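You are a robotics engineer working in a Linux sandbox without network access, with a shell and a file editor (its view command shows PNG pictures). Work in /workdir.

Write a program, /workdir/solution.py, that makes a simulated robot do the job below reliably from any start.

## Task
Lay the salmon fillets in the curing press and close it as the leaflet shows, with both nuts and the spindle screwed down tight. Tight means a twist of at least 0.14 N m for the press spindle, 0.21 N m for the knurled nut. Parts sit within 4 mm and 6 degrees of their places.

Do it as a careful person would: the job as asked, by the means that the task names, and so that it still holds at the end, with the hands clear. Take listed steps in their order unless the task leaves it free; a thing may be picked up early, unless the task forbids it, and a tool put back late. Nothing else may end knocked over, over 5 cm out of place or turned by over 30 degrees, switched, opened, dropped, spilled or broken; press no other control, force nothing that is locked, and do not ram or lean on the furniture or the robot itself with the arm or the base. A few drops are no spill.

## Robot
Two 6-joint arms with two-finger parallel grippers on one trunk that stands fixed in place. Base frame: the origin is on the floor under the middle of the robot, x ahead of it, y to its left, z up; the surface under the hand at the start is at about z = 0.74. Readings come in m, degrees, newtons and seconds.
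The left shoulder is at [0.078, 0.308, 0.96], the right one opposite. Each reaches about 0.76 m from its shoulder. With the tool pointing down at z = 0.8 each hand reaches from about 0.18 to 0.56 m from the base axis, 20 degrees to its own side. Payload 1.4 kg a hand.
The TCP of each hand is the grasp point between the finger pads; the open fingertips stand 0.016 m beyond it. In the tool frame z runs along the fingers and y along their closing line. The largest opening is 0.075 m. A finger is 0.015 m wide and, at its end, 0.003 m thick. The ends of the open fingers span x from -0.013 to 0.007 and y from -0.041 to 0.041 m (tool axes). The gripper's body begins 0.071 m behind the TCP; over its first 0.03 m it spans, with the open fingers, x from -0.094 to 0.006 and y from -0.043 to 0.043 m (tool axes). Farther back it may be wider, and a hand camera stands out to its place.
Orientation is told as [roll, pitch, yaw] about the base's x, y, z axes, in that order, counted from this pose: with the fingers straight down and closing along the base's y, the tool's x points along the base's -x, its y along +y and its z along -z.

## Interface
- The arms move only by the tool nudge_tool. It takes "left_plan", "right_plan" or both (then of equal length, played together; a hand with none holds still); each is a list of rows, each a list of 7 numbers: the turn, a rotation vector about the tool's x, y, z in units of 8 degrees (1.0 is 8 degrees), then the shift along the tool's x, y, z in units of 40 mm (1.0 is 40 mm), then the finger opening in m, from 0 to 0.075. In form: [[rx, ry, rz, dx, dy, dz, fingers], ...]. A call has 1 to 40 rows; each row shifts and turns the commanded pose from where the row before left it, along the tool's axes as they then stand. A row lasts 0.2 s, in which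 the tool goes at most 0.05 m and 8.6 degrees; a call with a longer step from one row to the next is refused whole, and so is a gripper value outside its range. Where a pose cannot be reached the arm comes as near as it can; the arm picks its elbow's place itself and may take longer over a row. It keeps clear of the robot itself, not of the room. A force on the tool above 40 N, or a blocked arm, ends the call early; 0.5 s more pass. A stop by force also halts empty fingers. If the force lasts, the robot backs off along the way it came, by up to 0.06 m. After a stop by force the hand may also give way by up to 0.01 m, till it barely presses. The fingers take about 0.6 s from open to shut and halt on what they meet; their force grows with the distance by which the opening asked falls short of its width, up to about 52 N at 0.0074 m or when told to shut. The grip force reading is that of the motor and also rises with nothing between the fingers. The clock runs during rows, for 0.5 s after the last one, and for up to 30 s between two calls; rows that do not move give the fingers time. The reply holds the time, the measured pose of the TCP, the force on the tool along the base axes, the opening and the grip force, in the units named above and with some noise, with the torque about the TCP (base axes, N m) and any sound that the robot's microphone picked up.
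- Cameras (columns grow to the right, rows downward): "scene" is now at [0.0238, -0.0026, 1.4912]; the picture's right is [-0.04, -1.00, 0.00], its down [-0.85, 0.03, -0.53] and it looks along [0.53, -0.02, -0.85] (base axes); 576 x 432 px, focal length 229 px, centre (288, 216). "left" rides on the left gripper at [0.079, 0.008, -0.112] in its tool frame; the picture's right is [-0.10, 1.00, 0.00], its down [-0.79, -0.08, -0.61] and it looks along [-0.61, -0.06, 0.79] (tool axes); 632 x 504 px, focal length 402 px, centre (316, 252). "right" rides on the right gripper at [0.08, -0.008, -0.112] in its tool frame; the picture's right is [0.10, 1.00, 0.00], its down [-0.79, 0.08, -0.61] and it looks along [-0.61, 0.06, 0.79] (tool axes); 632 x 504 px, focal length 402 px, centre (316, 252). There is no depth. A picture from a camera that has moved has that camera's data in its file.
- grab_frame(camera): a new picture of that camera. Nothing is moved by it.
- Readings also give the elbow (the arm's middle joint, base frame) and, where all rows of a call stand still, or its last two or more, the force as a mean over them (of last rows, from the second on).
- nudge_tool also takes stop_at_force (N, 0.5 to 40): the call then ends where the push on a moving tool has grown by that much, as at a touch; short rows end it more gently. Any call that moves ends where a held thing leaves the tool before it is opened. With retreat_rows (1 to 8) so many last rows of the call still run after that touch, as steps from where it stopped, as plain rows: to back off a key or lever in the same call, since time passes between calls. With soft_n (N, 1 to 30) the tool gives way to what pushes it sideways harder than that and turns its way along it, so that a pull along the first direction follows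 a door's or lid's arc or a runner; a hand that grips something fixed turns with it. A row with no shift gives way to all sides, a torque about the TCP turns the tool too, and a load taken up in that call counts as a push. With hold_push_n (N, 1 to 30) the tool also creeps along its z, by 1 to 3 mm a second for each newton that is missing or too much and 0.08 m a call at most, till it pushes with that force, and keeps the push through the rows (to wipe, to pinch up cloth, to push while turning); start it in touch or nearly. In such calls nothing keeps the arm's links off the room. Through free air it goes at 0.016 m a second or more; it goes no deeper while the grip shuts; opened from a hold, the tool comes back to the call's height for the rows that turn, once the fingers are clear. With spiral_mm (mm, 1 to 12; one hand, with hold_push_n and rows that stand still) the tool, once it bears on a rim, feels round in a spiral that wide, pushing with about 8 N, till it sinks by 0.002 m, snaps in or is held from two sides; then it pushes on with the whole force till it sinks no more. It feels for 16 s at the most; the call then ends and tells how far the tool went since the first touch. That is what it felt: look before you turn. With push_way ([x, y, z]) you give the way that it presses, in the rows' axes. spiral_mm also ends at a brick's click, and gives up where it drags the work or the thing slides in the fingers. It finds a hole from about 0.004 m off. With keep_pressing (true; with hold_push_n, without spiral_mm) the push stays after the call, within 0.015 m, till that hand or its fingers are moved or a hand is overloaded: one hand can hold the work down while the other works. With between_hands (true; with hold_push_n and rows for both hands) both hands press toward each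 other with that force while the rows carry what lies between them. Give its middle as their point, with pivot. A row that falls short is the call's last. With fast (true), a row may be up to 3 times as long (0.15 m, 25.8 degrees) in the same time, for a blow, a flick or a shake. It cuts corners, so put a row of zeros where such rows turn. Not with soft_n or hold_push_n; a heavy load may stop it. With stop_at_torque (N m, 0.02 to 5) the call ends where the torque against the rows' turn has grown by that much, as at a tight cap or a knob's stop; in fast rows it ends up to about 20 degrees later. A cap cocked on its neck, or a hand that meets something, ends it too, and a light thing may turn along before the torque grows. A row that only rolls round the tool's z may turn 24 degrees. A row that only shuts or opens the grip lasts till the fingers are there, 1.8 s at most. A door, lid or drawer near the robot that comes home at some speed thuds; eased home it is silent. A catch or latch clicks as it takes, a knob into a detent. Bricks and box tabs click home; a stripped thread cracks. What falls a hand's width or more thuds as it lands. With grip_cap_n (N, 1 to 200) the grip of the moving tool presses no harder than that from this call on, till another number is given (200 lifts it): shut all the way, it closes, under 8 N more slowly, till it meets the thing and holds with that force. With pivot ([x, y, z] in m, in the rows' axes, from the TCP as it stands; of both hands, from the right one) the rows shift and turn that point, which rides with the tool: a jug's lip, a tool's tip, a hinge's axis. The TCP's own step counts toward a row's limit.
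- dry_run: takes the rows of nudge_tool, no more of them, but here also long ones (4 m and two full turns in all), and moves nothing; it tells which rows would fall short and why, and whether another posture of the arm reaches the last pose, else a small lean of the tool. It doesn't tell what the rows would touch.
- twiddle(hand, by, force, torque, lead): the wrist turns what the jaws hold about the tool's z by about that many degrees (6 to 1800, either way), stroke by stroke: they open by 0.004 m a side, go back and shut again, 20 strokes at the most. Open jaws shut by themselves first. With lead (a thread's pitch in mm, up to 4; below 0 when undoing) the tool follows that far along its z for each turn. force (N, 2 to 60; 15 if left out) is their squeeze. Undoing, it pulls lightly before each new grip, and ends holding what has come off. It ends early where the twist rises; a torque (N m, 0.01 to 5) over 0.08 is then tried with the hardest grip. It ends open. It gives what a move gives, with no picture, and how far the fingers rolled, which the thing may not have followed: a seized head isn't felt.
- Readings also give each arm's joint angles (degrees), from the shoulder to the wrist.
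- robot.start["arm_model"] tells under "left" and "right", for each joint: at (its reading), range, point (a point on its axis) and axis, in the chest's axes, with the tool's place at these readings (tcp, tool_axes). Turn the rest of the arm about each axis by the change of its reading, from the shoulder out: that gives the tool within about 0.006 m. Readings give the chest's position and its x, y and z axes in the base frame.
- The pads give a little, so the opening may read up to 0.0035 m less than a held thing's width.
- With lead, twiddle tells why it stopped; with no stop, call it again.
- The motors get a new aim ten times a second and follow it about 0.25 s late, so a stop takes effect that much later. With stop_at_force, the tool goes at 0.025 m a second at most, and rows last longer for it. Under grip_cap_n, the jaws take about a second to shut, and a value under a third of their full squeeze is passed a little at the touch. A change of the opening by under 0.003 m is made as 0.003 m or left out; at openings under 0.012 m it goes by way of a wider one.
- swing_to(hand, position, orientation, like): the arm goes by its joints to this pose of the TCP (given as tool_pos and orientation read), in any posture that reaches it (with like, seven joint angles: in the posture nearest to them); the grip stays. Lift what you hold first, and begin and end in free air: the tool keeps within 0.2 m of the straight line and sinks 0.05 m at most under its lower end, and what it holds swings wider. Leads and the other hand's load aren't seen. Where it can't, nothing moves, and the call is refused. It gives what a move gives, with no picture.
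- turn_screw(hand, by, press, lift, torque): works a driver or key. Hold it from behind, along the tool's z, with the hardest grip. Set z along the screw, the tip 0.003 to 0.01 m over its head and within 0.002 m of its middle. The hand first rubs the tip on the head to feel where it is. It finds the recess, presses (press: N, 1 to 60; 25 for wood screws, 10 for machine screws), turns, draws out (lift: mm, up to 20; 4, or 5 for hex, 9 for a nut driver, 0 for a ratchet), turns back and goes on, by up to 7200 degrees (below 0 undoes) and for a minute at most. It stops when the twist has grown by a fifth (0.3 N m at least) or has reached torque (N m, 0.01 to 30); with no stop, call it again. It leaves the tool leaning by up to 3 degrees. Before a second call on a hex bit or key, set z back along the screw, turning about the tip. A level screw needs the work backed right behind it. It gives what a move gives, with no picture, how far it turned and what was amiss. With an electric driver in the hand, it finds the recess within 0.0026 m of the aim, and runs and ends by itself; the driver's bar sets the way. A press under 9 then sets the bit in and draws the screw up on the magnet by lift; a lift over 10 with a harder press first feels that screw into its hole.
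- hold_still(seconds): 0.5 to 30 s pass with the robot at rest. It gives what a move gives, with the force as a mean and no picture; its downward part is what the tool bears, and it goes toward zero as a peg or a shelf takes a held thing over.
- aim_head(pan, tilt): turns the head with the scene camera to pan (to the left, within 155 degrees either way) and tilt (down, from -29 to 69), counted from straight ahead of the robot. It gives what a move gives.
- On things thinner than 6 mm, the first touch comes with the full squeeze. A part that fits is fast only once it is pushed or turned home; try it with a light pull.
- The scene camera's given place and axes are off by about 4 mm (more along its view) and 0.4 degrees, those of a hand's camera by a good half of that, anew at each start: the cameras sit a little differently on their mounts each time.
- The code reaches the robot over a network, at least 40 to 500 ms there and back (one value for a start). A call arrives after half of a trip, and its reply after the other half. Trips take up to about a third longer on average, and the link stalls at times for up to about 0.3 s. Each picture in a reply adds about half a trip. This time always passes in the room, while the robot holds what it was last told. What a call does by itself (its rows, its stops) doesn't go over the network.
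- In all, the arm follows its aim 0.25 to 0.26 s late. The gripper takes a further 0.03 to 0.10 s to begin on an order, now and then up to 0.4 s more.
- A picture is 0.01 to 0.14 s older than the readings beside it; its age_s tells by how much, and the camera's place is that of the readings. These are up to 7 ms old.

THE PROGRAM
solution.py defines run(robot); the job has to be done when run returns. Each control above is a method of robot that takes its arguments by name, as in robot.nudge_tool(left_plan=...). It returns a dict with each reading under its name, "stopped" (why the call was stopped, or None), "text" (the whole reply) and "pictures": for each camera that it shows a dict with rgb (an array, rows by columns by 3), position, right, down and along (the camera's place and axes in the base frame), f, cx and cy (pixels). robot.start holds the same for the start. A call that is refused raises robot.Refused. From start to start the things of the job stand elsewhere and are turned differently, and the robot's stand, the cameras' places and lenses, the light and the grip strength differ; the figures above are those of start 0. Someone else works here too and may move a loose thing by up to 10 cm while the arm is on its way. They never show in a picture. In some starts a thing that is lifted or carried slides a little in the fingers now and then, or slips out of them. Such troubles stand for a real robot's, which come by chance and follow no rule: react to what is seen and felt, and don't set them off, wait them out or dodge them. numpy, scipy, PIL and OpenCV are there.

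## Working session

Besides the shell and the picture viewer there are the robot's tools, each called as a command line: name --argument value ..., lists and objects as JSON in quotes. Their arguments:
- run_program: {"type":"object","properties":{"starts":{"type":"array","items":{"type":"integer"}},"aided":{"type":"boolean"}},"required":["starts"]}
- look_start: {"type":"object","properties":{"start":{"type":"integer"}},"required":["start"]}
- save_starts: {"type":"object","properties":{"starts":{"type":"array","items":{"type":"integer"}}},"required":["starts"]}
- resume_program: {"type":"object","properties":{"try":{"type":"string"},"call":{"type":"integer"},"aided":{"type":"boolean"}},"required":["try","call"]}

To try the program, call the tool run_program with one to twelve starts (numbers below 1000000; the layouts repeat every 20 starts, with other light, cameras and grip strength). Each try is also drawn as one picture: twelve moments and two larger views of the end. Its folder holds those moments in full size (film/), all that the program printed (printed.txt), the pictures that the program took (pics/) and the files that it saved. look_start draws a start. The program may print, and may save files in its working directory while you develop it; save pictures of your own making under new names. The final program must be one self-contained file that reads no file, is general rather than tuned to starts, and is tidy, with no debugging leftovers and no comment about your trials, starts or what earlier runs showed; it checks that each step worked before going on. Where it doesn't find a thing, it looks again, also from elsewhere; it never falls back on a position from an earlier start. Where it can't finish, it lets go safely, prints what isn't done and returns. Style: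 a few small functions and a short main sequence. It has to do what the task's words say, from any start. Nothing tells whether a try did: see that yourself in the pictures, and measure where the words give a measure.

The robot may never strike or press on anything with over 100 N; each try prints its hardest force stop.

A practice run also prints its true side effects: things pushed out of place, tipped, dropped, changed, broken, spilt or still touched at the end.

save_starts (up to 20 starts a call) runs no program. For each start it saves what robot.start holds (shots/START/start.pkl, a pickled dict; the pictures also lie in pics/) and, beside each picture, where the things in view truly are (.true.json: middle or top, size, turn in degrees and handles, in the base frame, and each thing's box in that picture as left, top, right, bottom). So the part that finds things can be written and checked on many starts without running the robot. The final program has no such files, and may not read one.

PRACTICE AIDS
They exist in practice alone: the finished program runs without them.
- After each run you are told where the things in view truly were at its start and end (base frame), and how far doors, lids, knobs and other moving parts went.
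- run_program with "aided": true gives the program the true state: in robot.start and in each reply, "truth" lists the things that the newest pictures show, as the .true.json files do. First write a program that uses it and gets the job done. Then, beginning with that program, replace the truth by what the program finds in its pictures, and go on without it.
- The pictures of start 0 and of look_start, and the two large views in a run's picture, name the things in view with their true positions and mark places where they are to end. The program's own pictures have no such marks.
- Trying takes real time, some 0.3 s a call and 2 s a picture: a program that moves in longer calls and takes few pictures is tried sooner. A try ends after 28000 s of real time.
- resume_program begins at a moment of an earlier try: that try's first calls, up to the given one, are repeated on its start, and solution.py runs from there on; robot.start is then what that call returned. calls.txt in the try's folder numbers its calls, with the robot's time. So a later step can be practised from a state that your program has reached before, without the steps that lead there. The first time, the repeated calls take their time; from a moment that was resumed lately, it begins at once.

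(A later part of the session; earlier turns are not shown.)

```bash
cd /workdir && ls src && wc -l src/* && cat src/i_screw.py && cat src/m_main.py
```

```text
a_geom.py
b_see.py
c_arm.py
d_world.py
e_move.py
f_plan.py
g_cell.py
h_skill.py
i_screw.py
m_main.py
   273 src/a_geom.py
   261 src/b_see.py
   159 src/c_arm.py
   240 src/d_world.py
   154 src/e_move.py
   390 src/f_plan.py
   166 src/g_cell.py
   247 src/h_skill.py
   105 src/i_screw.py
   166 src/m_main.py
  2161 total


# ---------------------------------------------------------------- screwing

# A thread's travel and pitch, and the squeeze with which it is turned.
THREADS = {NUT: (.0068, .00125, 28), SPINDLE: (.0205, .004, 17)}
# The twist that the joints' friction may add to a reading.
FRICTION = .16


def swing(arm, axis, tool, start, end, touch):
    """Swings the hand about a vertical axis. Gives whether the pads have slipped on the way."""
    path = [arm.joints(axis @ spin('z', a) @ tool) for a in np.linspace(start, end, 2 + int(abs(end - start) / 4))]
    try:
        arm.follow([q for q in path if q is not None] or [arm.q], .03, touch, 2 if touch else 3, 6 if touch else 8)
    except Trouble as trouble:
        if arm.load or 'left the tool' not in str(trouble):
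            raise
        return True


def start_thread(cell, arm, seat):
    """Sets a nut on its stud and turns it on, until it withstands a light pull."""
    thing = arm.load
    for aside in DITHER:
        feel(cell, arm, lambda: seat(0), [0, 0, 0], aside, .004)
        axis = level(thing.pose, thing.pose[2, 3])
        swing(arm, shift(z=-.002) @ axis, inv(axis) @ arm.tool, 0, -55, True)
        arm.creep(thing.place[:3, 3], [(0, 0, .005)])
        cell.world.unsettle(cell.base, 1, 1)
        check_hold(cell, arm, True)
        if (thing.pose - seat(0))[2, 3] < .0015:
            return arm.creep(thing.place[:3, 3], [(0, 0, -.001)])
    raise Trouble(f'the {thing.kind.name} does not catch its thread')


def widest_sweep(world, arms, thing, axis, travel):
    """The grip that can swing farthest round a screw, now and once that has sunk: the grip and its two end angles."""
    _, site, width, depth, _ = SITES[thing.kind][0]
    best = (0, None)
    for arm, tilt in itertools.product(arms, range(0, 61, 10)):
        space, tool = Space(world, arm, thing), site @ grip_at(depth, tilt, 0)

        def clear(T):
            q = arm.joints(T)
            return strain(q) < 1.5 and space.clearances(q, width + .014).min() > 1.2
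        good = [all(clear(shift(.003, 0, z) @ axis @ spin('z', a) @ tool) for z in (.015, -travel)) for a in range(0, 360, 10)]
        runs = [list(run) for ok, run in itertools.groupby(range(-360, 360, 10), lambda a: good[a // 10]) if ok]
        for run in runs:
            if (worth := min(run[-1] - run[0], 200) - tilt / 3) > best[0]:
                best = worth, (Grip(0, arm, site, tool, width, depth, opening=width + .014), run[-1], run[0])
    if best[1] is None:
        raise Trouble(f'the {thing.kind.name} cannot be turned')
    return best[1]


def stroke(arm, axis, grip, angles, squeeze, limit):
    """Grips a screw, swings on through the angles until the twist passes the limit or the pads slip,
    lets go and swings back. Gives the twist that was felt last and the angle turned."""
    arm.jaws(0, grip_cap_n=squeeze)
    try:
        if not grip.fits(arm.width):
            raise Trouble('the fingers have missed the screw')
        for a, b in zip(angles, angles[1:]):
            slipped = swing(arm, axis, grip.tool, a, b, True)
            felt = (arm.torque + np.cross((arm.tool - axis)[:3, 3], arm.force))[2]
            if slipped or felt > limit:
                break
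    finally:
        arm.let_go(grip.opening)
    b += wrap(heading((inv(axis) @ arm.tool @ inv(grip.tool))[:3, 0]) - b)
    swing(arm, axis, grip.tool, b, angles[0], False)
    return felt, angles[0] - b


def tighten(cell, task):
    """Turns a screw down. The squeeze sets the twist at which the pads slip on it,
    so it is tight when it has stopped sinking and that twist is felt."""
    thing, world = task.thing, cell.world
    travel, pitch, squeeze = THREADS[thing.kind]

    def axis():
        return shift(z=(thing.pose - task.goal())[2, 3]) @ task.goal()

    def height():
        world.belief.widen(thing, spread((0, 0, 1), (0, 0, 10)))
        world.unsettle(cell.base, .5, .5)
        cell.look(arm)
        return (thing.pose - task.goal())[2, 3]
    grip, start, end = widest_sweep(world, cell.arms, thing, axis(), max(0, travel + (axis() - task.goal())[2, 3]))
    arm, limit, firm = grip.arm, task.torque + FRICTION, 0
    approach(cell, arm, thing, inv(thing.pose) @ axis() @ spin('z', start) @ grip.tool, grip.opening)
    z = height()
    for _ in range(8 + round(2 * travel / pitch * 360 / (start - end))):
        arm.trim(axis() @ spin('z', start) @ grip.tool, FINGERTIPS, .0018)
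        near = z + travel < pitch * (start - end) / 360 + .001
        felt, turned = stroke(arm, axis(), grip, np.linspace(start, end, 2 + near * (start - end) // 40), squeeze, limit)
        thing.place = thing.place @ spin('z', -turned * (felt < limit))
        before, z = z, height()
        still = z < -travel / 2 and before - z < .0003 + .3 * pitch * turned / 360
        firm = firm + (felt > limit) if still else 0
        if firm == 2:
            return rise(arm)
        squeeze *= 1.1 if still and felt < limit else 1
    raise Trouble(f'the {thing.kind.name} does not get tight')


# ---------------------------------------------------------------- the job

class Task:
    """A part's seat on its support (mm), the height over it at which the part enters, how closely it is laid,
    and the twist that it needs. A screw's seat is where its thread begins."""

    def __init__(self, kind, support, x, y, z, turn=0, entry=0, within=2.3, torque=0, under=()):
        self.kind, self.support, self.seat = kind, support, shift(x / 1000, y / 1000, z / 1000) @ spin('z', turn)
        self.entry, self.hover, self.within = entry / 1000, max(entry + 15, 30) / 1000, within / 1000
        self.torque, self.under, self.thing, self.tried = torque, under, None, []

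    def goal(self):
        return self.support.pose @ self.seat

    def tolerance(self, again=False):
        """How far off its seat the part may be left. The margin for errors of sight and for nudges
        shrinks with each attempt, and when the part is checked again."""
        first = self.within + .0003 * max(0, len(self.tried) - 1)
        return min(.004, max(first + .0004, .0033 if self.kind in LAID else .004) if again else first)

    def reopen(self, world):
        """Counts the part as loose again, and gives it."""
        thing, self.thing = self.thing, None
        if thing:
            world.hand_over(thing, None, thing.pose, spread(1, 1))
        return thing

    def met_by(self, thing, within=.003):
        """Whether the thing is in this place. A fitted part is when it has come down."""
        off = inv(self.goal()) @ thing.pose
        height = max(off[2, 3], 0) if self.torque else abs(off[2, 3])
        turn = wrap(heading(off[:3, 0]), 180) * (self.kind.period == 180)
        return norm(off[:2, 3]) < within * (1 + (self.kind in FITTED)) and height < within and abs(turn) < 4.5 and lean(off) < 5


def leaflet(cell):
    """The leaflet's parts in their order, in groups of those that may nudge each other."""
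    base, plate = cell.base, cell.stock[STOCK.index(PLATE)]
    filling = [*(Task(FILLET, base, end * 46, 0, 36, 90, 18) for end in ENDS), Task(SACHET, base, 0, 0, 36, 90, 22, 2.8)]
    cap = Task(CAP, plate, 0, 0, 17.5, entry=8.5)
    return [[Task(DISH, base, 0, 0, 24, entry=6)],
            [Task(RACK, base, 0, 0, 28, entry=32, within=2, under=filling), *filling],
            [Task(kind, base, x, y, 62) for kind, x, y in
             ((CUCUMBER, 46, -23), (LEMON, -46, -23), (LEMON, 46, 23), (CUCUMBER, -46, 23))],
            [Task(PLATE, base, 0, 0, 72, entry=14, within=2, under=[cap]), cap],
            [Task(BEAM, base, 0, 0, 128.2, entry=36)],
            [Task(COLLAR, base, end * STUD_X, 0, 148.2, entry=16) for end in ENDS],
            [Task(NUT, base, end * STUD_X, 0, 164, torque=.21) for end in ENDS],
            [Task(SPINDLE, base, 0, 0, 128.2, entry=21, torque=.14)]]


def advance(cell, thing, task):
    """Puts the thing in its place, or if no grip allows that, somewhere handier."""
    world, pose = cell.world, thing.pose
    options, raised = placings(world, cell.arms, thing, pose, task), pose[2, 3] > TABLE + .02
    if grip := choose(world, thing, pose, options):
        take(cell, thing, grip)
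        task.tried.append((grip.arm, grip.final))
        put(cell, grip.arm, task)
    elif thing.kind in LAID and thing.brush < .003 and (raised or not options):
        thing.brush += .0015
    elif grip := choose(world, thing, pose, grips(cell.arms, thing.kind, pose, True)):
        take(cell, thing, grip)
        set_down(cell, grip.arm, task)
    elif not raised:
        draw(cell, thing)
    else:
        task.tried.append((None, None))
        raise Trouble(f'the {thing.kind.name} cannot be gripped')


def withdraw(cell, task):
    """Takes a part out of the press again and lays it on the table."""
    thing = task.reopen(cell.world)
    for _ in range(4):
        if thing in cell.world.things and not thing.held and norm((thing.pose - task.goal())[:2, 3]) < .05:
            with contextlib.suppress(Trouble):
                if grip := choose(cell.world, thing, thing.pose, grips(cell.arms, thing.kind, thing.pose)):
                    take(cell, thing, grip)
        with contextlib.suppress(Trouble):
            empty_hands(cell, task)


def examine(cell, task, thing):
    """Takes a close look at a part, and gives how well it fits. One that lies flat about its seat is measured afresh."""
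    flat = level(thing.pose, task.goal()[2, 3])
    if task.kind in LAID and abs(apply(thing.pose - flat, task.kind.skin)).max() < .006:
        cell.world.hand_over(thing, thing.carrier, flat, spread((2.5, 2.5, .4), (.4, .4, 3)))
    return inspect(cell, thing)


def still_in_place(cell, task):
    """Checks a part again that was in its place. It may be half hidden or in shadow by now."""
    try:
        there = task.kind not in LAID or examine(cell, task, task.thing) > .3 or task.under
    except Trouble:
        there = True
    return there and task.met_by(task.thing, task.tolerance(True))


def install(cell, task):
    """Works at a part until a look shows it in its place. Gives whether it had to be touched."""
    if task.thing and still_in_place(cell, task):
        return False
    again = bool(task.reopen(cell.world))
    for _ in range(36):
        try:
            empty_hands(cell, task)
            thing = cell.locate(task.kind, task.goal()[:3, 3])
            share = examine(cell, task, thing)
            if task.met_by(thing, task.tolerance(again)):
                task.thing = thing
                cell.world.hand_over(thing, cell.base, thing.pose, spread(.5, .5))
                return not again
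            if thing.fallen or share < .8 and thing.pose[2, 3] < TABLE + .02:
                if cell.world.find(cell.last, thing, thing.pose[:3, 3], share + .06):
                    inspect(cell, thing)
            again = False
            for upper in task.under[::-1]:
                withdraw(cell, upper)
            advance(cell, thing, task)
        except Trouble as trouble:
            print(f'{task.kind.name}: {trouble}')
    empty_hands(cell, task)
    raise Trouble(f'the {task.kind.name} is not in its place')


def assemble(cell, group):
    """Goes round a group's parts until all have been seen in their places since one was last touched."""
    seen = 0
    for task in group * 6:
        seen = 1 if install(cell, task) else seen + 1
        if seen == len(group):
            return
    raise Trouble('the parts do not stay in their places')


def fasten(cell, task):
    """Works at a screw until it is tight."""
    for _ in range(4):
        install(cell, task)
        try:
            return tighten(cell, task)
        except Trouble as trouble:
            print(f'{task.kind.name}: {trouble}')
    raise Trouble(f'the {task.kind.name} is not tight')


def run(robot):
    cell = Cell(robot)
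    groups = leaflet(cell)
    try:
        cell.survey()
        while groups:
            assemble(cell, groups[0])
            for task in groups[0]:
                if task.torque:
                    fasten(cell, task)
            groups.pop(0)
        print('The press is packed and screwed down.')
    except Trouble as trouble:
        print(f'Stopped, as {trouble}. Not done:', ', '.join(task.kind.name for group in groups for task in group))
    with contextlib.suppress(Trouble):
        cell.clear()
```

```bash
cd /workdir && cat src/g_cell.py && cat src/h_skill.py
```

```text
# ---------------------------------------------------------------- looking

STOCK = (BASE, LEAFLET, DISH, BOARD, PLATE, RACK, BEAM, BLOCK, FILLET, FILLET, LEMON, LEMON, CUCUMBER, CUCUMBER,
         COLLAR, COLLAR, NUT, NUT, SPINDLE, SACHET, CAP)


def viewpoint(arm, target, distance, tilt, roll=0., above=18., aside=0.):
    """The pose from which the hand camera sees the target so many degrees above its picture's middle."""
    angle = np.radians(38 - above)
    seen = arm.mount[:3, 3] + distance * np.array([-np.sin(angle), 0, np.cos(angle)])
    for more in range(0, 40, 3):
        T = hand_pose((0, 0, 0), heading(np.subtract(target, arm.shoulder)) + aside, tilt + more, roll)
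        T = shift(*np.subtract(target, apply(T, seen))) @ T
        if strain(arm.joints(T)) < 1.5:
            break
    return T


def doubt_after(world, arm, q, thing):
    """How unsure (mm) the thing's pose would still be after a picture taken at these joint angles.
    Over the table's level that pose counts from the base."""
    eye, base = copy.copy(arm), world.of(BASE)[0]
    eye.q, eye.width = q, OPEN
    sight = Sight(arm.sample, eye)
    eye.mask_hand(sight)
    arm.other.mask_hand(sight)
    info, known = sight.promise(thing, world.things), world.belief.cov[np.ix_(thing.at, thing.at)]
    if thing.pose[2, 3] > TABLE + .02:
        A, H = adjoint(inv(thing.pose) @ base.pose), world.coupling(base, thing)
        unsure = A @ inv(sight.promise(base, world.things) + np.diag(spread(1.2, .4) ** -2)) @ A.T
        info, known = solve(np.eye(6) + info @ unsure, info), H @ world.belief.cov @ H.T
    cov = inv(info + inv(known + np.diag(spread(.7, .7) ** 2)))
    return 1000 * np.sqrt(np.diag(cov) @ np.repeat([1, thing.kind.radius ** 2 / 3], 3))


def way_to_view(world, arm, thing):
    """The route to the clear pose from which the arm's camera tells most about the thing, if there is one."""
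    space, target = Space(world, arm, beside=True), apply(thing.pose, thing.kind.box[0])
    for distances, asides in ((.2, .26, .33, .4), (0, -35, 35)), ((.26, .4, .48, .56), (0, -35, 35, -70, 70)):
        views = []
        for distance, tilt, roll, aside in itertools.product(distances, (0, 25, 45), (0, -60, 60), asides):
            T = viewpoint(arm, target, distance + thing.kind.radius / 2, tilt, roll, 13, aside)
            if (q := arm.joints(T)) is not None and q[2] < 145 and (cost := space.crowding(q, OPEN)) < .7:
                views.append((cost + strain(q) / 4 + abs(q - arm.q).max() / 300 + doubt_after(world, arm, q, thing), T))
        for _, T in sorted(views, key=lambda view: view[0])[:15]:
            with contextlib.suppress(Trouble):
                return route(world, arm, T, OPEN)


class Cell:
    """The robot and what it knows."""

    def __init__(self, robot):
        self.robot, self.world = robot, World()
        self.head = Head(self.world.belief)
        self.arms = [Arm(robot, name, self.world.belief) for name in ('left', 'right')]
        self.arms[0].other, self.arms[1].other = self.arms[::-1]
        self.stock = [self.world.add(kind) for kind in STOCK]
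        self.base, self.out, self.last = self.stock[0], self.arms[0], None

    def move(self, arm, goal, opening):
        """Takes an arm to a pose; where no way has room to spare, a close one does."""
        for margin, bend in itertools.product((1, .2), ((0, 0, 0), (-25, 0, 25), (-25, 20, 5), (-20, 0, 0))):
            with contextlib.suppress(Trouble):
                legs = route(self.world, arm, goal, opening, margin, bend)
                break
        else:
            arm.failed += [q for q in [arm.joints(goal)] if q is not None]
            raise Trouble(f'the {arm.name} arm has no clear way')
        arm.travel(legs, opening)

    def park(self, arm, alone=False):
        """Takes an arm home; if it cannot get there, the other goes first."""
        try:
            if norm(arm.tool[:3, 3] - arm.home[:3, 3]) > .05:
                self.move(arm, arm.home, arm.opening)
        except Trouble:
            if alone:
                raise
            self.park(arm.other, True)
            self.park(arm, True)

    def clear(self):
        for arm in sorted(self.arms, key=lambda arm: arm is self.out):
            self.park(arm)

    def go(self, arm, goal, opening=OPEN):
        """Brings one arm to a pose, with the other out of its way. A hand with a load stays shut."""
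        self.park(arm.other)
        self.out = arm
        self.move(arm, goal, arm.opening if arm.load else opening)

    def watch(self, arm, thing):
        """Brings an empty hand to where it sees the thing well, if there is such a place."""
        if way := way_to_view(self.world, arm, thing):
            arm.travel(way, OPEN)

    def search(self, view):
        for thing in self.stock:
            if thing not in self.world.things:
                self.world.find(view, thing)
        for spindle, block in itertools.product(self.world.of(SPINDLE), self.world.of(BLOCK)):
            stands = lean(spindle.pose) < 20 and spindle.pose[2, 3] < TABLE + .01
            if stands and norm((spindle.pose - block.pose)[:2, 3]) > .012:
                self.world.lay(block, shift(*spindle.pose[:2, 3], TABLE), 3, 15)

    def overview(self):
        self.clear()
        return View(self.robot.grab_frame(camera='scene')['pictures']['scene'], self.head)

    def scan(self, arm, *view):
        """Searches from a viewpoint, if the arm can get there."""
        with contextlib.suppress(Trouble):
            self.go(arm, viewpoint(arm, *view))
            self.look(arm)
            self.search(self.last)

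    def locate(self, kind, near):
        """The loose thing of that kind that is nearest to a place. If none is known, it is looked for from all sides."""
        def loose():
            return [thing for thing in self.world.of(kind) if not thing.carrier]
        if not loose():
            self.search(self.overview())
        for (x, y), arm in itertools.product(((.5, .05), (.42, .35), (.36, .05), (.68, .3), (.68, 0)), self.arms):
            if not loose():
                self.scan(arm, (x, y * arm.side, TABLE), .4, 10)
        if not loose():
            raise Trouble(f'the {kind.name} was not found')
        return min(loose(), key=lambda thing: norm(thing.pose[:3, 3] - near))

    def look(self, arm, sought=None):
        """Takes a picture with the hand and brings the belief up to date; a loose part that has left its place
        is sought round it. Gives how well each thing fits."""
        view = self.last = arm.view()
        shares = self.world.review(view)
        for thing, share in shares.items():
            if not thing.carrier and thing.kind in SITES and share < (.55 if thing is sought else .3):
                plain = thing is sought or len(view.outline(thing, self.world.things)[0]) > 50
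                if plain and self.world.find(view, thing, thing.pose[:3, 3]):
                    shares[thing] = 1
        return shares

    def survey(self):
        """Finds all parts from above, then learns each arm's errors from views of the press."""
        for arm in self.arms:
            for turn in (0, -25, 25):
                arm.follow([arm.joints(hand_pose((.55, .3 * arm.side, 1.1), turn, 60))], .04)
                if arm.find_mount(View(self.robot.grab_frame(camera=arm.name)['pictures'][arm.name], arm)) > .7:
                    break
            arm.follow([arm.joints(arm.home)], .04)
        self.robot.aim_head(pan=0, tilt=54)
        view = self.overview()
        self.world.find_table(view)
        self.search(view)
        middle = apply(self.locate(BASE, np.zeros(3)).pose, [0, 0, .03])
        for arm in self.arms:
            self.go(arm, viewpoint(arm, middle, .4, 15))
            doubt = self.world.belief.cov.copy()
            self.world.measure(arm.view(), self.base, .3)
            self.world.belief.cov = doubt
            self.look(arm)
            for target in ((middle, .36, 22, 60), (middle, .36, 22, -60), ((.44, .32 * arm.side, .75), .4, 6, 0, 14),
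                           ((.68, .25 * arm.side, .75), .44, 20)):
                self.scan(arm, *target)


# ---------------------------------------------------------------- taking and putting

# How much wider than a part the fingers may open to let it go. They snap open and would kick the neighbours
# of a fillet or the sachet, and from the rack the hand springs aside.
LEEWAY = collections.defaultdict(lambda: (.003, .005, .009, .014), {FILLET: (.001,), SACHET: (.002,), RACK: (.003, .009, .014, .022)})
CROSS = np.array([[1, 0, 0], [-1, 0, 0], [0, 1, 0], [0, -1, 0]])
FINGERTIPS = [0, 0, .01] + .025 * CROSS
DITHER = [(0, 0), (0, 0), (.001, 0), (-.0005, .0009), (-.0005, -.0009), (-.0015, 0), (.0008, .0013), (.0008, -.0013)]


def confirm(cell, arm, thing):
    """Looks whether the thing still lies where it was. Gives how well it fits."""
    before = thing.pose
    share = cell.look(arm, thing).get(thing, 1)
    if share < .45 and not thing.carrier:
        cell.world.forget(thing)
        thing.fallen = True
        raise Trouble(f'the {thing.kind.name} is not where it was')
    if thing.kind.distance(apply(inv(before) @ thing.pose, thing.kind.skin)).max() > .008:
        raise Trouble(f'the {thing.kind.name} has moved')
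    return share


def inspect(cell, thing):
    """Takes a close look at a thing, with the hand that is there already or else the one on its side."""
    arm = cell.out if norm(cell.out.tool[:3, 3] - thing.pose[:3, 3]) < .2 else cell.arms[int(thing.pose[1, 3] < cell.base.pose[1, 3])]
    cell.park(arm.other)
    cell.out = arm
    cell.watch(arm, thing)
    return confirm(cell, arm, thing)


def approach(cell, arm, thing, tool, opening, stops=(0,)):
    """Brings the tool down to a pose that counts from the thing, with a look and a trim at some heights over it."""
    cell.go(arm, above(arm, thing.pose @ tool, HOVER), opening)
    confirm(cell, arm, thing)
    arm.trim(above(arm, thing.pose @ tool, HOVER), FINGERTIPS, .0022)
    for height in stops:
        q = arm.joints(thing.pose @ tool)
        if q is None or Space(cell.world, arm, thing).clearances(q, opening).min() < 0:
            raise Trouble(f'there is no room at the {thing.kind.name}')
        arm.glide(above(arm, thing.pose @ tool, height), .008)
        confirm(cell, arm, thing)
        arm.trim(above(arm, thing.pose @ tool, height), FINGERTIPS, .0015)


def rise(arm, height=HOVER):
    arm.follow(climb(arm, arm.tool, arm.tool[2, 3] + height) or [arm.q], .01)


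def take(cell, thing, grip):
    arm, narrow = grip.arm, grip.opening < grip.width + grip.slant + .01
    approach(cell, arm, thing, grip.tool, grip.opening, (grip.depth + .005, 0) if narrow else (0,))
    arm.shut(grip_cap_n=SOFT.get(thing.kind, 200))
    if not grip.fits(arm.width):
        arm.let_go(grip.opening)
        rise(arm)
        cell.world.unsettle(thing, 6, 10)
        raise Trouble(f'the fingers have missed the {thing.kind.name}')
    cell.world.attach(thing, arm, grip.site)
    arm.load, arm.grip, arm.origin = thing, grip, arm.tool
    rise(arm, HOVER + .015 * (thing.kind is SPINDLE))
    check_hold(cell, arm)


def check_hold(cell, arm, witness=False):
    """Measures how the load sits in the hand; the other hand may watch too."""
    thing = arm.load
    cell.world.unsettle(thing, .3, 1.5)
    shares = [cell.look(eye).get(thing) for eye in (arm, arm.other)[:1 + witness]]
    if not arm.grip.fits(arm.width) or max([share for share in shares if share is not None], default=1) < .45:
        raise Trouble(f'the {thing.kind.name} is not in the hand as it should be')


def align(cell, arm, goal, within):
    """Brings the load to a pose, which is reckoned anew after each look."""
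    thing = arm.load
    for _ in range(3):
        check_hold(cell, arm, True)
        tool, corners = goal() @ inv(thing.place), apply(thing.place, CROSS * np.maximum(thing.kind.box[1], .02))
        miss = norm(arm.miss(tool, corners), axis=1).max()
        arm.trim(tool, corners, within)
        if miss < within + .002:
            return


def release(cell, arm, z=None):
    """Opens as far as there is room and leaves the load to rest, at the height z if that is known."""
    thing, space = arm.load, Space(cell.world, arm)
    pose, arm.load = thing.pose, None
    if z is None:
        cell.world.lay(thing, pose, 2, 3)
    else:
        cell.world.hand_over(thing, None, level(pose, z), spread((1.2, 1.2, .6), (.6, .6, 1.5)))
    gap = max(gap for gap in LEEWAY[thing.kind] if gap < .004 or space.clearances(arm.q, arm.grip.width + gap).min() > .7)
    arm.let_go(max(arm.grip.width + gap, arm.width + .0028))
    rise(arm)


def feel(cell, arm, goal, mouth, aside, depth):
    """Lines the load up over the goal and lets a point of it sink that much deeper, with a small wiggle."""
    thing = arm.load
    arm.glide(shift(z=.005) @ goal() @ inv(thing.place), .004)
    align(cell, arm, lambda: shift(*aside, .005) @ goal(), .0014)
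    way = apply(goal(), mouth) - apply(thing.pose, mouth) + [*aside, 0]
    wiggle = [depth * np.array([.05 * i * np.cos(i), .05 * i * np.sin(i), -.3 - .07 * i]) for i in range(9)]
    arm.creep(apply(thing.place, mouth), way + [(0, 0, .002), (0, 0, 0), *wiggle, (0, 0, -depth)])
    cell.world.unsettle(cell.base, .7, .7)
    check_hold(cell, arm, True)


def peck(cell, arm, goal, mouth):
    """Lets a point of the load find into its fit, which it enters with the load at the goal.
    While it still rides high, the hand tries again a little aside."""
    for aside in DITHER:
        feel(cell, arm, goal, mouth, aside, .006)
        if (apply(arm.load.pose, mouth) - apply(goal(), mouth))[2] < -.002:
            return
    raise Trouble(f'the {arm.load.kind.name} does not go on')


def sink(cell, arm, seat):
    """Lowers the load to just over its seat. Gives how high any of it has stayed."""
    thing = arm.load
    arm.glide(seat(.0025) @ inv(thing.place), .005, True)
    check_hold(cell, arm, True)
    return (apply(inv(seat(0)) @ thing.pose, thing.kind.skin) - thing.kind.skin)[:, 2].max()


def lower(cell, arm, seat, entry):
    """Lowers the load into a loose fit; where it rides on the rim, it is lifted and lined up anew."""
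    thing = arm.load
    for _ in range(3):
        arm.glide(seat(entry + .006) @ inv(thing.place), .006)
        align(cell, arm, lambda: seat(entry + .006), .0013)
        if sink(cell, arm, seat) < .009:
            corners = apply(thing.place, CROSS * np.maximum(thing.kind.box[1], .02))
            arm.touching = (thing.pose - seat(0))[2, 3] < .001
            return arm.trim(seat(.0018) @ inv(thing.place), corners, .0016, .5)
    raise Trouble(f'the {thing.kind.name} does not go down')


def thread(cell, arm, seat, entry):
    """Works the load into a close fit, the beam with one end after the other, and slides it down."""
    kind = arm.load.kind
    far = STUD_X / 1000 * (1 if arm.grip.tool[0, 3] < 0 else -1)
    for _ in range(3):
        for x in (far, -far) if kind is BEAM else (0,):
            peck(cell, arm, lambda: seat(entry) @ shift(x) @ spin('y', 2.2 * np.sign(x)) @ shift(-x), [x, 0, 0])
        if any(sink(cell, arm, seat) < least for least in (.009, .009, max(.009, entry - .007))):
            return
    raise Trouble(f'the {kind.name} does not go down')


def put(cell, arm, task):
    """Lowers the load to its seat while the other hand watches."""
    thing, turn = arm.load, arm.grip.final @ inv(arm.grip.tool)

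    def seat(z):
        return shift(z=z) @ task.goal() @ turn
    cell.go(arm, seat(task.hover) @ inv(thing.place))
    check_hold(cell, arm)
    ahead = [arm.joints(seat(0) @ spin('z', turn) @ inv(thing.place)) for turn in (0, -30, -60)[:3 if thing.kind is NUT else 1]]
    arm.ahead = [q for q in ahead if q is not None]
    cell.watch(arm.other, thing)
    arm.ahead = []
    align(cell, arm, lambda: seat(task.hover), .0025)
    q = arm.joints(seat(.002) @ inv(thing.place))
    if q is None or Space(cell.world, arm).clearances(q, arm.grip.width).min() < .3:
        raise Trouble(f'the {thing.kind.name} has shifted in the hand')
    if thing.kind is NUT:
        start_thread(cell, arm, seat)
        return release(cell, arm, thing.pose[2, 3])
    (thread if thing.kind in FITTED else lower)(cell, arm, seat, task.entry)
    release(cell, arm, seat(0)[2, 3])
    if thing.kind not in LAID:
        cell.look(arm.other)


def put_back(cell, arm):
    """Leaves the load where it was taken, to be sought anew. It goes down the way that it came up."""
    thing = arm.load
    for height in (HOVER, .1, .2, .3):
        with contextlib.suppress(Trouble):
            cell.go(arm, above(arm, arm.origin, height))
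            break
    else:
        raise Trouble(f'the {arm.name} arm has no clear way')
    arm.follow((climb(arm, arm.origin, arm.tool[2, 3]) or [arm.q])[::-1], .01)
    with contextlib.suppress(Trouble):
        arm.glide(shift(z=.002) @ arm.origin, .006, True)
    release(cell, arm)
    cell.world.unsettle(thing, 6, 10)


def set_down(cell, arm, task):
    """Lays the load on a free part of the table, or failing that back where it was taken."""
    thing = arm.load
    try:
        check_hold(cell, arm)
        spot = free_spot(cell.world, arm, task)
        cell.go(arm, above(arm, spot @ inv(thing.place), .02))
        check_hold(cell, arm)
        arm.glide(spot @ inv(thing.place), .006, True)
    except Trouble:
        if not still_held(cell, arm):
            raise
        return put_back(cell, arm)
    release(cell, arm)


def draw(cell, thing):
    """Draws a thing that cannot be gripped closer with the closed fingertips."""
    arm, catch, path, end = choose_pull(cell.world, cell.arms, thing)
    tool = inv(thing.pose) @ catch
    thing.catches.append(path[0])
    approach(cell, arm, thing, tool, 0, (.004,))
    down = shift(z=-.006 if thing.kind is BEAM else -.004) @ thing.pose @ tool
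    arm.follow(arm.line(*(shift(*move) @ down for move in path - path[0])), .007, True)
    rise(arm)
    cell.world.lay(thing, end, 10, 10)
    cell.world.forget(thing)
    cell.world.find(arm.view(), thing, end[:3, 3])


def still_held(cell, arm):
    """Feels whether the load is there after a trouble; a lost one is forgotten."""
    arm.shut()
    if not arm.holding:
        thing, arm.load = arm.load, None
        thing.fallen = True
        cell.world.lay(thing, level(thing.pose, TABLE), 10, 10)
        cell.world.forget(thing)
    return arm.holding


def empty_hands(cell, task):
    """Gets both hands empty after a trouble. A load that has reached its place stays there."""
    for arm in cell.arms:
        if arm.load and still_held(cell, arm):
            cell.look(arm)
            if task.met_by(arm.load):
                release(cell, arm, arm.load.pose[2, 3])
            else:
                set_down(cell, arm, task)
```

```bash
cd /workdir && cat src/d_world.py && cat build.sh ed.py
```

```text
# ---------------------------------------------------------------- finding and following the parts

# Mean and spread of log(R/G), log(B/G) and log(G), counted from the table's grey.
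COLOURS = {
    'table': ((0, -.01, -.1), (.03, .05, .3)), 'wood': ((.19, -.34, 0), (.05, .09, .35)),
    'blue': ((-.27, .6, -.5), (.15, .25, .5)), 'white': ((.015, -.07, .38), (.04, .05, .16)),
    'salmon': ((.7, -.78, -.35), (.2, .22, .4)), 'yellow': ((.1, -.8, .25), (.06, .25, .22)),
    'green': ((-.14, -.63, .2), (.09, .2, .45)), 'linen': ((.06, -.16, .15), (.04, .05, .17)),
    'red': ((.95, -.1, -.8), (.3, .2, .5)), 'black': ((0, -.05, -1.4), (.1, .12, .45)),
    'brass': ((.3, -1.05, -.35), (.12, .3, .45)), 'steel': ((.05, -.11, -.35), (.04, .07, .3))}
# For outlines that are easily mistaken: shares of their colour, and the factors on the fit that go with these.
CREDITS = {SPINDLE: ((.25, .6), (.4, 1)), FILLET: ((.02, .1), (.4, 1))}
SLOPES = np.array([(s * np.cos(a), s * np.sin(a)) for s in np.arange(0, .45, .03) for a in np.arange(24) * np.pi / 12])


def slides(thing, share):
    """How a thing that fits badly may have moved: by a step along itself, give or take some mm and degrees."""
    likely = {(0, 3, 6): True, (0, 7, 18): thing.held or thing.kind in (BASE, SPINDLE), (0, 20, 8): thing.kind is BEAM,
              (0, 10, 40): thing.held and share < .5, (0, 25, 40): thing.kind is BASE and share < .45}
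    loose_beam = thing.kind is BEAM and (thing.held or not thing.carrier)
    likely.update({(end * step, 5, 2): loose_beam for step in np.arange(.014, .08, .014) for end in ENDS})
    return [slide for slide in likely if likely[slide]]


class World:
    """The parts as far as they are known, and a grid of places on the table."""

    def __init__(self):
        self.belief, self.things, self.rim = Belief(), [], None
        self.grid = np.array([(x, y, TABLE) for x in np.arange(.2, .92, .004) for y in np.arange(-.7, .7, .004)])

    def of(self, kind):
        return [thing for thing in self.things if thing.kind is kind]

    def add(self, kind):
        thing = Thing(kind)
        self.belief.add(thing, np.ones(6))
        return thing

    def forget(self, thing):
        self.things = [other for other in self.things if other is not thing]

    def find_table(self, view):
        """Cuts the grid down to the table's top."""
        grey = view.sample(self.tint(view, 'table'), view.project(self.grid)) > .5
        grey = cv2.erode(grey.reshape(len(np.unique(self.grid[:, 0])), -1).astype(np.uint8), np.ones((3, 3)))
        _, labels, stats, _ = cv2.connectedComponentsWithStats(grey)
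        large = 1 + np.flatnonzero(stats[1:, cv2.CC_STAT_AREA] > .1 * stats[1:, cv2.CC_STAT_AREA].max())
        box = cv2.boxPoints(cv2.minAreaRect(cv2.findNonZero(np.isin(labels, large).astype(np.uint8))))
        self.grid = self.grid[cv2.fillConvexPoly(0 * grey, box.round().astype(np.int32), 1).ravel() > 0]
        self.rim = cv2.convexHull(np.float32(self.grid[:, :2]))

    def ground(self, points, without=None):
        """The height of whatever lies topmost at these places."""
        z = np.full(len(points), TABLE)
        for thing in self.things:
            if thing is not without and not thing.held and thing.kind.bears and lean(thing.pose) < 5:
                local = apply(inv(thing.pose), points)
                for x, y, a, b, _, _, top in thing.kind.solids[thing.kind.solids[:, 2:4].min(1) > .015]:
                    inside = (abs(local[:, 0] - x) < a) & (abs(local[:, 1] - y) < b)
                    z[inside] = np.maximum(z[inside], thing.pose[2, 3] + top)
        return z

    def rested(self, thing, T):
        """The pose that the thing takes when it is let down at T, and whether the ground there is uneven."""
        if thing.kind.radius > .08:
            return T, False
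        if lean(rest := thing.kind.rest_like(T)):
            middle, rest = [UP * thing.kind.body[5:].mean()], spin('z', bearing(T) - bearing(rest)) @ rest
            return shift(*(apply(T, middle) - apply(rest, middle))[0, :2], *self.ground(apply(T, middle), thing)) @ rest, False
        foot = apply(level(T, 0), skin_of(thing.kind.body * [1, 1, 1, 1, 1, 0, 0], .003))
        ground = self.ground(foot, thing)
        heights = (ground - SLOPES @ (foot - T[:3, 3])[:, :2].T).max(1)
        best = np.argmin(heights + .002 * norm(SLOPES, axis=1))
        tipped = twist([0, 0, 0, SLOPES[best, 1], -SLOPES[best, 0], 0])
        return shift(T[0, 3], T[1, 3], heights[best]) @ tipped @ spin('z', heading(T[:3, 0])), np.ptp(ground) > .003

    def lay(self, thing, T, mm, degrees):
        """Takes the thing to be lying at about T."""
        pose, uneven = self.rested(thing, T)
        z, tilt = (1.5, 6) if uneven else (1, 2) if lean(T) > 45 else (.5 if pose[2, 3] > TABLE + .002 else .2, .25)
        self.hand_over(thing, None, pose, spread((mm, mm, z), (tilt, tilt, degrees)))
        if thing.kind is SPINDLE:
            self.belief.cov[thing.at[5], thing.at[5]] = .1

    def hand_over(self, thing, carrier, pose, sigma):
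        """The thing is now at this pose, give or take sigma along the room's axes, and moves with the carrier."""
        thing.place, thing.carrier = inv(carrier.pose) @ pose if carrier else pose, carrier
        self.belief.reset(thing, sigma, pose[:3, :3].T)

    def attach(self, thing, arm, site):
        """The thing is now between the fingers, which draw the site to their middle and mostly square it up."""
        held = inv(arm.tool) @ thing.pose @ site
        turn = np.r_[0, 0, 0, np.cross(held[:3, 1], [0, 1, 0])]
        middle = shift(held[0, 3], 0, held[2, 3])
        self.hand_over(thing, arm, arm.tool @ middle @ twist(turn) @ frame(held[:3, :3]) @ inv(site), spread(.5, .6))
        self.unsettle(thing, 1 + 15 * norm(turn), 5 if thing.kind is SPINDLE else 1.5)
        askew = .6 * adjoint(inv(thing.place) @ middle) @ turn
        self.belief.cov[np.ix_(thing.at, thing.at)] += np.outer(askew, askew)
        self.belief.widen(thing, spread(0, (0, 0, 15 * (thing.kind is SPINDLE))))

    def unrest(self, thing, mm, degrees):
        """The covariance of a slide and turn: about the pads if the thing is held, else on its ground."""
        if thing.held:
            A, rock = adjoint(inv(thing.place) @ shift(z=.008)), .8 if thing.kind is SPINDLE else .25
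            sigma = spread((mm, mm / 4, mm), np.array([rock, 1, rock]) * degrees)
        else:
            A = adjoint(frame(thing.pose[:3, :3].T, UP * thing.kind.body[5:].mean() * sideways(thing.pose)))
            tip = .4 * (thing.kind in SITES and apply(thing.pose, thing.kind.skin)[:, 2].min() > TABLE + .002)
            sigma = spread((mm, mm, mm * tip), np.array([tip, tip, 1]) * degrees / max(1, thing.kind.radius / .06))
        return A @ np.diag(sigma ** 2) @ A.T

    def unsettle(self, thing, mm, degrees):
        self.belief.cov[np.ix_(thing.at, thing.at)] += self.unrest(thing, mm, degrees)

    def coupling(self, observer, thing):
        """How the thing's pose, counted from a camera's bearer or from another thing, depends on the state."""
        H = np.zeros((6, len(self.belief.cov)))
        A = adjoint(inv(thing.pose))
        H[:, thing.at] = np.eye(6)
        H[:, observer.at] -= A @ observer.sensitivity()
        if thing.carrier:
            H[:, thing.carrier.at] += A @ thing.carrier.sensitivity()
        return H

    def tint(self, view, colour):
        """Each pixel's likelihood of having that colour."""
        if view.tints is None:
            shade = np.log(cv2.GaussianBlur(view.rgb, (0, 0), .5).astype(np.float32) + 8)
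            shade = shade @ np.float32([[1, 0, 0], [-1, -1, 1], [0, 1, 0]])
            bare = self.grid[::23][(abs(self.grid[::23, :2] - [.56, 0]) < [.24, .45]).all(1)]
            bare = bare[view.visible(bare, self.things)]
            if view.owner.white is None or len(bare) > 250:
                view.owner.white = np.median(view.sample(shade, view.project(bare)), 0)
            odds = {name: (1 + (((shade - view.owner.white - np.float32(mean)) / np.float32(sd)) ** 2).sum(2) / 6) ** -5
                    for name, (mean, sd) in COLOURS.items()}
            total = sum(odds.values()) + .003
            view.tints = {name: p / total for name, p in odds.items()}
        return sum(view.tints[name] for name in colour.split())

    def credit(self, view, thing):
        """A factor on the thing's fit, by how much of its colour the picture has where it should show."""
        points = apply(thing.pose, thing.kind.core)
        points = points[view.visible(points, [other for other in self.things if other is not thing])]
        if thing.kind not in CREDITS or len(points) < 15:
            return 1
        return np.interp(view.sample(self.tint(view, thing.kind.colour), view.project(points)).mean(), *CREDITS[thing.kind])

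    def clashes(self, thing):
        """Whether the thing, as it is believed to lie, would be well inside others."""
        skin = apply(thing.pose, thing.kind.skin)
        depths = [other.kind.distance(apply(inv(other.pose), skin)) for other in self.things
                  if other is not thing and other.kind not in (LEAFLET, BLOCK)]
        return (np.min(depths or [0], 0) < -.003).mean() > .1

    def match(self, view, thing, outline, doubt=0):
        """Fits the thing's outline in the view. Gives how well it fits and the update called for,
        which is no surer than the model is true, least of all along the line of sight."""
        H, C = self.coupling(view.owner, thing), inv(view.owner.camera) @ thing.pose
        fit = view.fit(*outline, C, H @ self.belief.cov @ H.T + np.diag(spread(.1, .05) ** 2) + doubt, not np.any(doubt))
        ray = np.r_[inv(C)[:3, 3] / norm(C[:3, 3]), 0, 0, 0]
        floor = (thing.kind.rough / 1500) ** 2 * (np.diag(np.repeat([1, thing.kind.radius ** -2], 3)) + 36 * np.outer(ray, ray))
        weight = inv(np.eye(6) / view.trust(thing, len(outline[0])) + fit.info @ floor)
        return fit.share, (H, weight @ fit.info, weight @ fit.evidence)

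    def measure(self, view, thing, least=.55):
        """Updates the belief from the thing's outline. Gives how well that fits, or None if it is hidden.
        The thing, or the camera, is taken to have slid only where that fits clearly better."""
        outline, place = view.outline(thing, self.things), thing.place
        count, moved, slid = len(outline[0]), place, (0, 0)
        if count < 10:
            return None
        share, update = self.match(view, thing, outline)
        needed = max(share + .03 + thing.kind.rough / 8 + 1 / count ** .5, .62)
        for along, *slide in slides(thing, share):
            thing.place = place @ shift(along)
            if needed < .95 and len((outline := view.outline(thing, self.things))[0]) > max(40, .7 * count):
                if (other := self.match(view, thing, outline, self.unrest(thing, *slide)))[0] > needed:
                    (share, update), moved, slid, needed = other, thing.place, slide, other[0] + .05
        thing.place = moved
        share *= self.credit(view, thing)
        if share > least:
            self.unsettle(thing, *slid)
            if slid[0] and not thing.held:
                view.owner.shake(3)
            self.belief.fuse(*update)
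        return share

    def review(self, view):
        """Measures the things in view, the plainest first. Gives how well each fits."""
        worth = {thing: len(view.outline(thing, self.things)[0]) / thing.kind.rough ** .5 for thing in self.things}
        shares = {thing: self.measure(view, thing) for thing in sorted(worth, key=worth.get)[::-1] if worth[thing]}
        return {thing: share for thing, share in shares.items() if share is not None}

    def places(self, view, thing, near):
        """Poses at which the picture has the thing's colour and not round it, best first."""
        kind = thing.kind
        grid = self.grid if near is None else self.grid[norm(self.grid[:, :2] - near[:2], axis=1) < .14]
        grid = np.c_[grid[:, :2], self.ground(grid, thing)][::1 + 2 * (kind.radius > .08)]
        tint = view.blank(self.tint(view, kind.colour), [
            t for t in self.things if t is not thing and (t.kind.colour in kind.colour or t.kind is LEAFLET)])
        x, y, a, b, r, z0, z1 = kind.body
        z, gap = (z0 + z1) / 2, .005 + .4 * (z1 - z0)
        ring = skin_of((x, y, a + gap, b + gap, r + gap, z, z), a / 3)
        ring = np.unique(ring[kind.distance(ring) > .9 * gap], axis=0)
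        found, stances = [], kind.stances(thing.fallen)
        for T in stances:
            def seen(spots, points):
                return view.sample(tint, view.project(spots[:, None] + apply(T, points))).mean(1)
            spots = grid[seen(grid, kind.core[:6]) > .15]
            score = seen(spots, kind.core) - seen(spots, ring)
            for _ in range(1 + 6 // len(stances)):
                if score.max(initial=0) > .12:
                    spot = spots[score.argmax()]
                    found.append((score.max(), shift(*spot) @ T))
                    score[norm(spots - spot, axis=1) < .012] = 0
        found.sort(key=lambda item: -item[0])
        return [item for item in found if item[0] > .5 * found[0][0]][:60 if kind is SPINDLE or thing.fallen and kind.tumbles else 7]

    def find(self, view, thing, near=None, least=0):
        """Searches the picture for a good fit of the thing, anywhere or near a place."""
        before, trials = (thing.place, self.belief.cov.copy()), []
        least = max(least, .4 if isinstance(view.owner, Head) else .68)
        for score, T in self.places(view, thing, near):
            self.lay(thing, T, 4, 5)
            outline = view.outline(thing, self.things)
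            share, update = self.match(view, thing, outline) if len(outline[0]) >= 10 else (0, None)
            if share > least and score + 1.5 * share > 1.2 and not (thing.kind is SPINDLE and self.clashes(thing)):
                trials.append(((score + 1.5 * share - 1) * len(outline[0]) ** .5, T, update))
        if not trials:
            thing.place, self.belief.cov = before
            return False
        _, T, update = max(trials, key=lambda trial: trial[0])
        self.lay(thing, T, 30, 10)
        self.belief.fuse(*update)
        self.unsettle(thing, 700 * norm(T[:3, 3] - view.owner.camera[:3, 3]) / view.f, 2)
        self.things += [thing] * (thing not in self.things)
        return True
#!/bin/bash
# build.sh [experiment.py]: dev build; with "final" the plain program
cd /workdir
if [ "$1" = final ]; then cat src/*.py > solution.py; else (echo "import os; os.environ['OMP_NUM_THREADS']=os.environ['OPENBLAS_NUM_THREADS']='1'"; cat src/*.py dev.py $1) > solution.py; fi
python3 -c "import ast;ast.parse(open('solution.py').read())" && wc -l solution.py
def sub(f,a,b,n=1):
    f=f if '/' in f or f.endswith('.py') else [p for p in __import__('glob').glob('/workdir/src/*.py') if p.split('/')[-1].startswith(f)][0]
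    s=open(f).read(); assert a in s,(f,a); open(f,'w').write(s.replace(a,b) if n==0 else s.replace(a,b,n))
def span(f,a,b,new):
    f=f if '/' in f or f.endswith('.py') else [p for p in __import__('glob').glob('/workdir/src/*.py') if p.split('/')[-1].startswith(f)][0]
    s=open(f).read(); i=s.index(a); j=s.index(b,i) if b else len(s); open(f,'w').write(s[:i]+new+s[j:])
```

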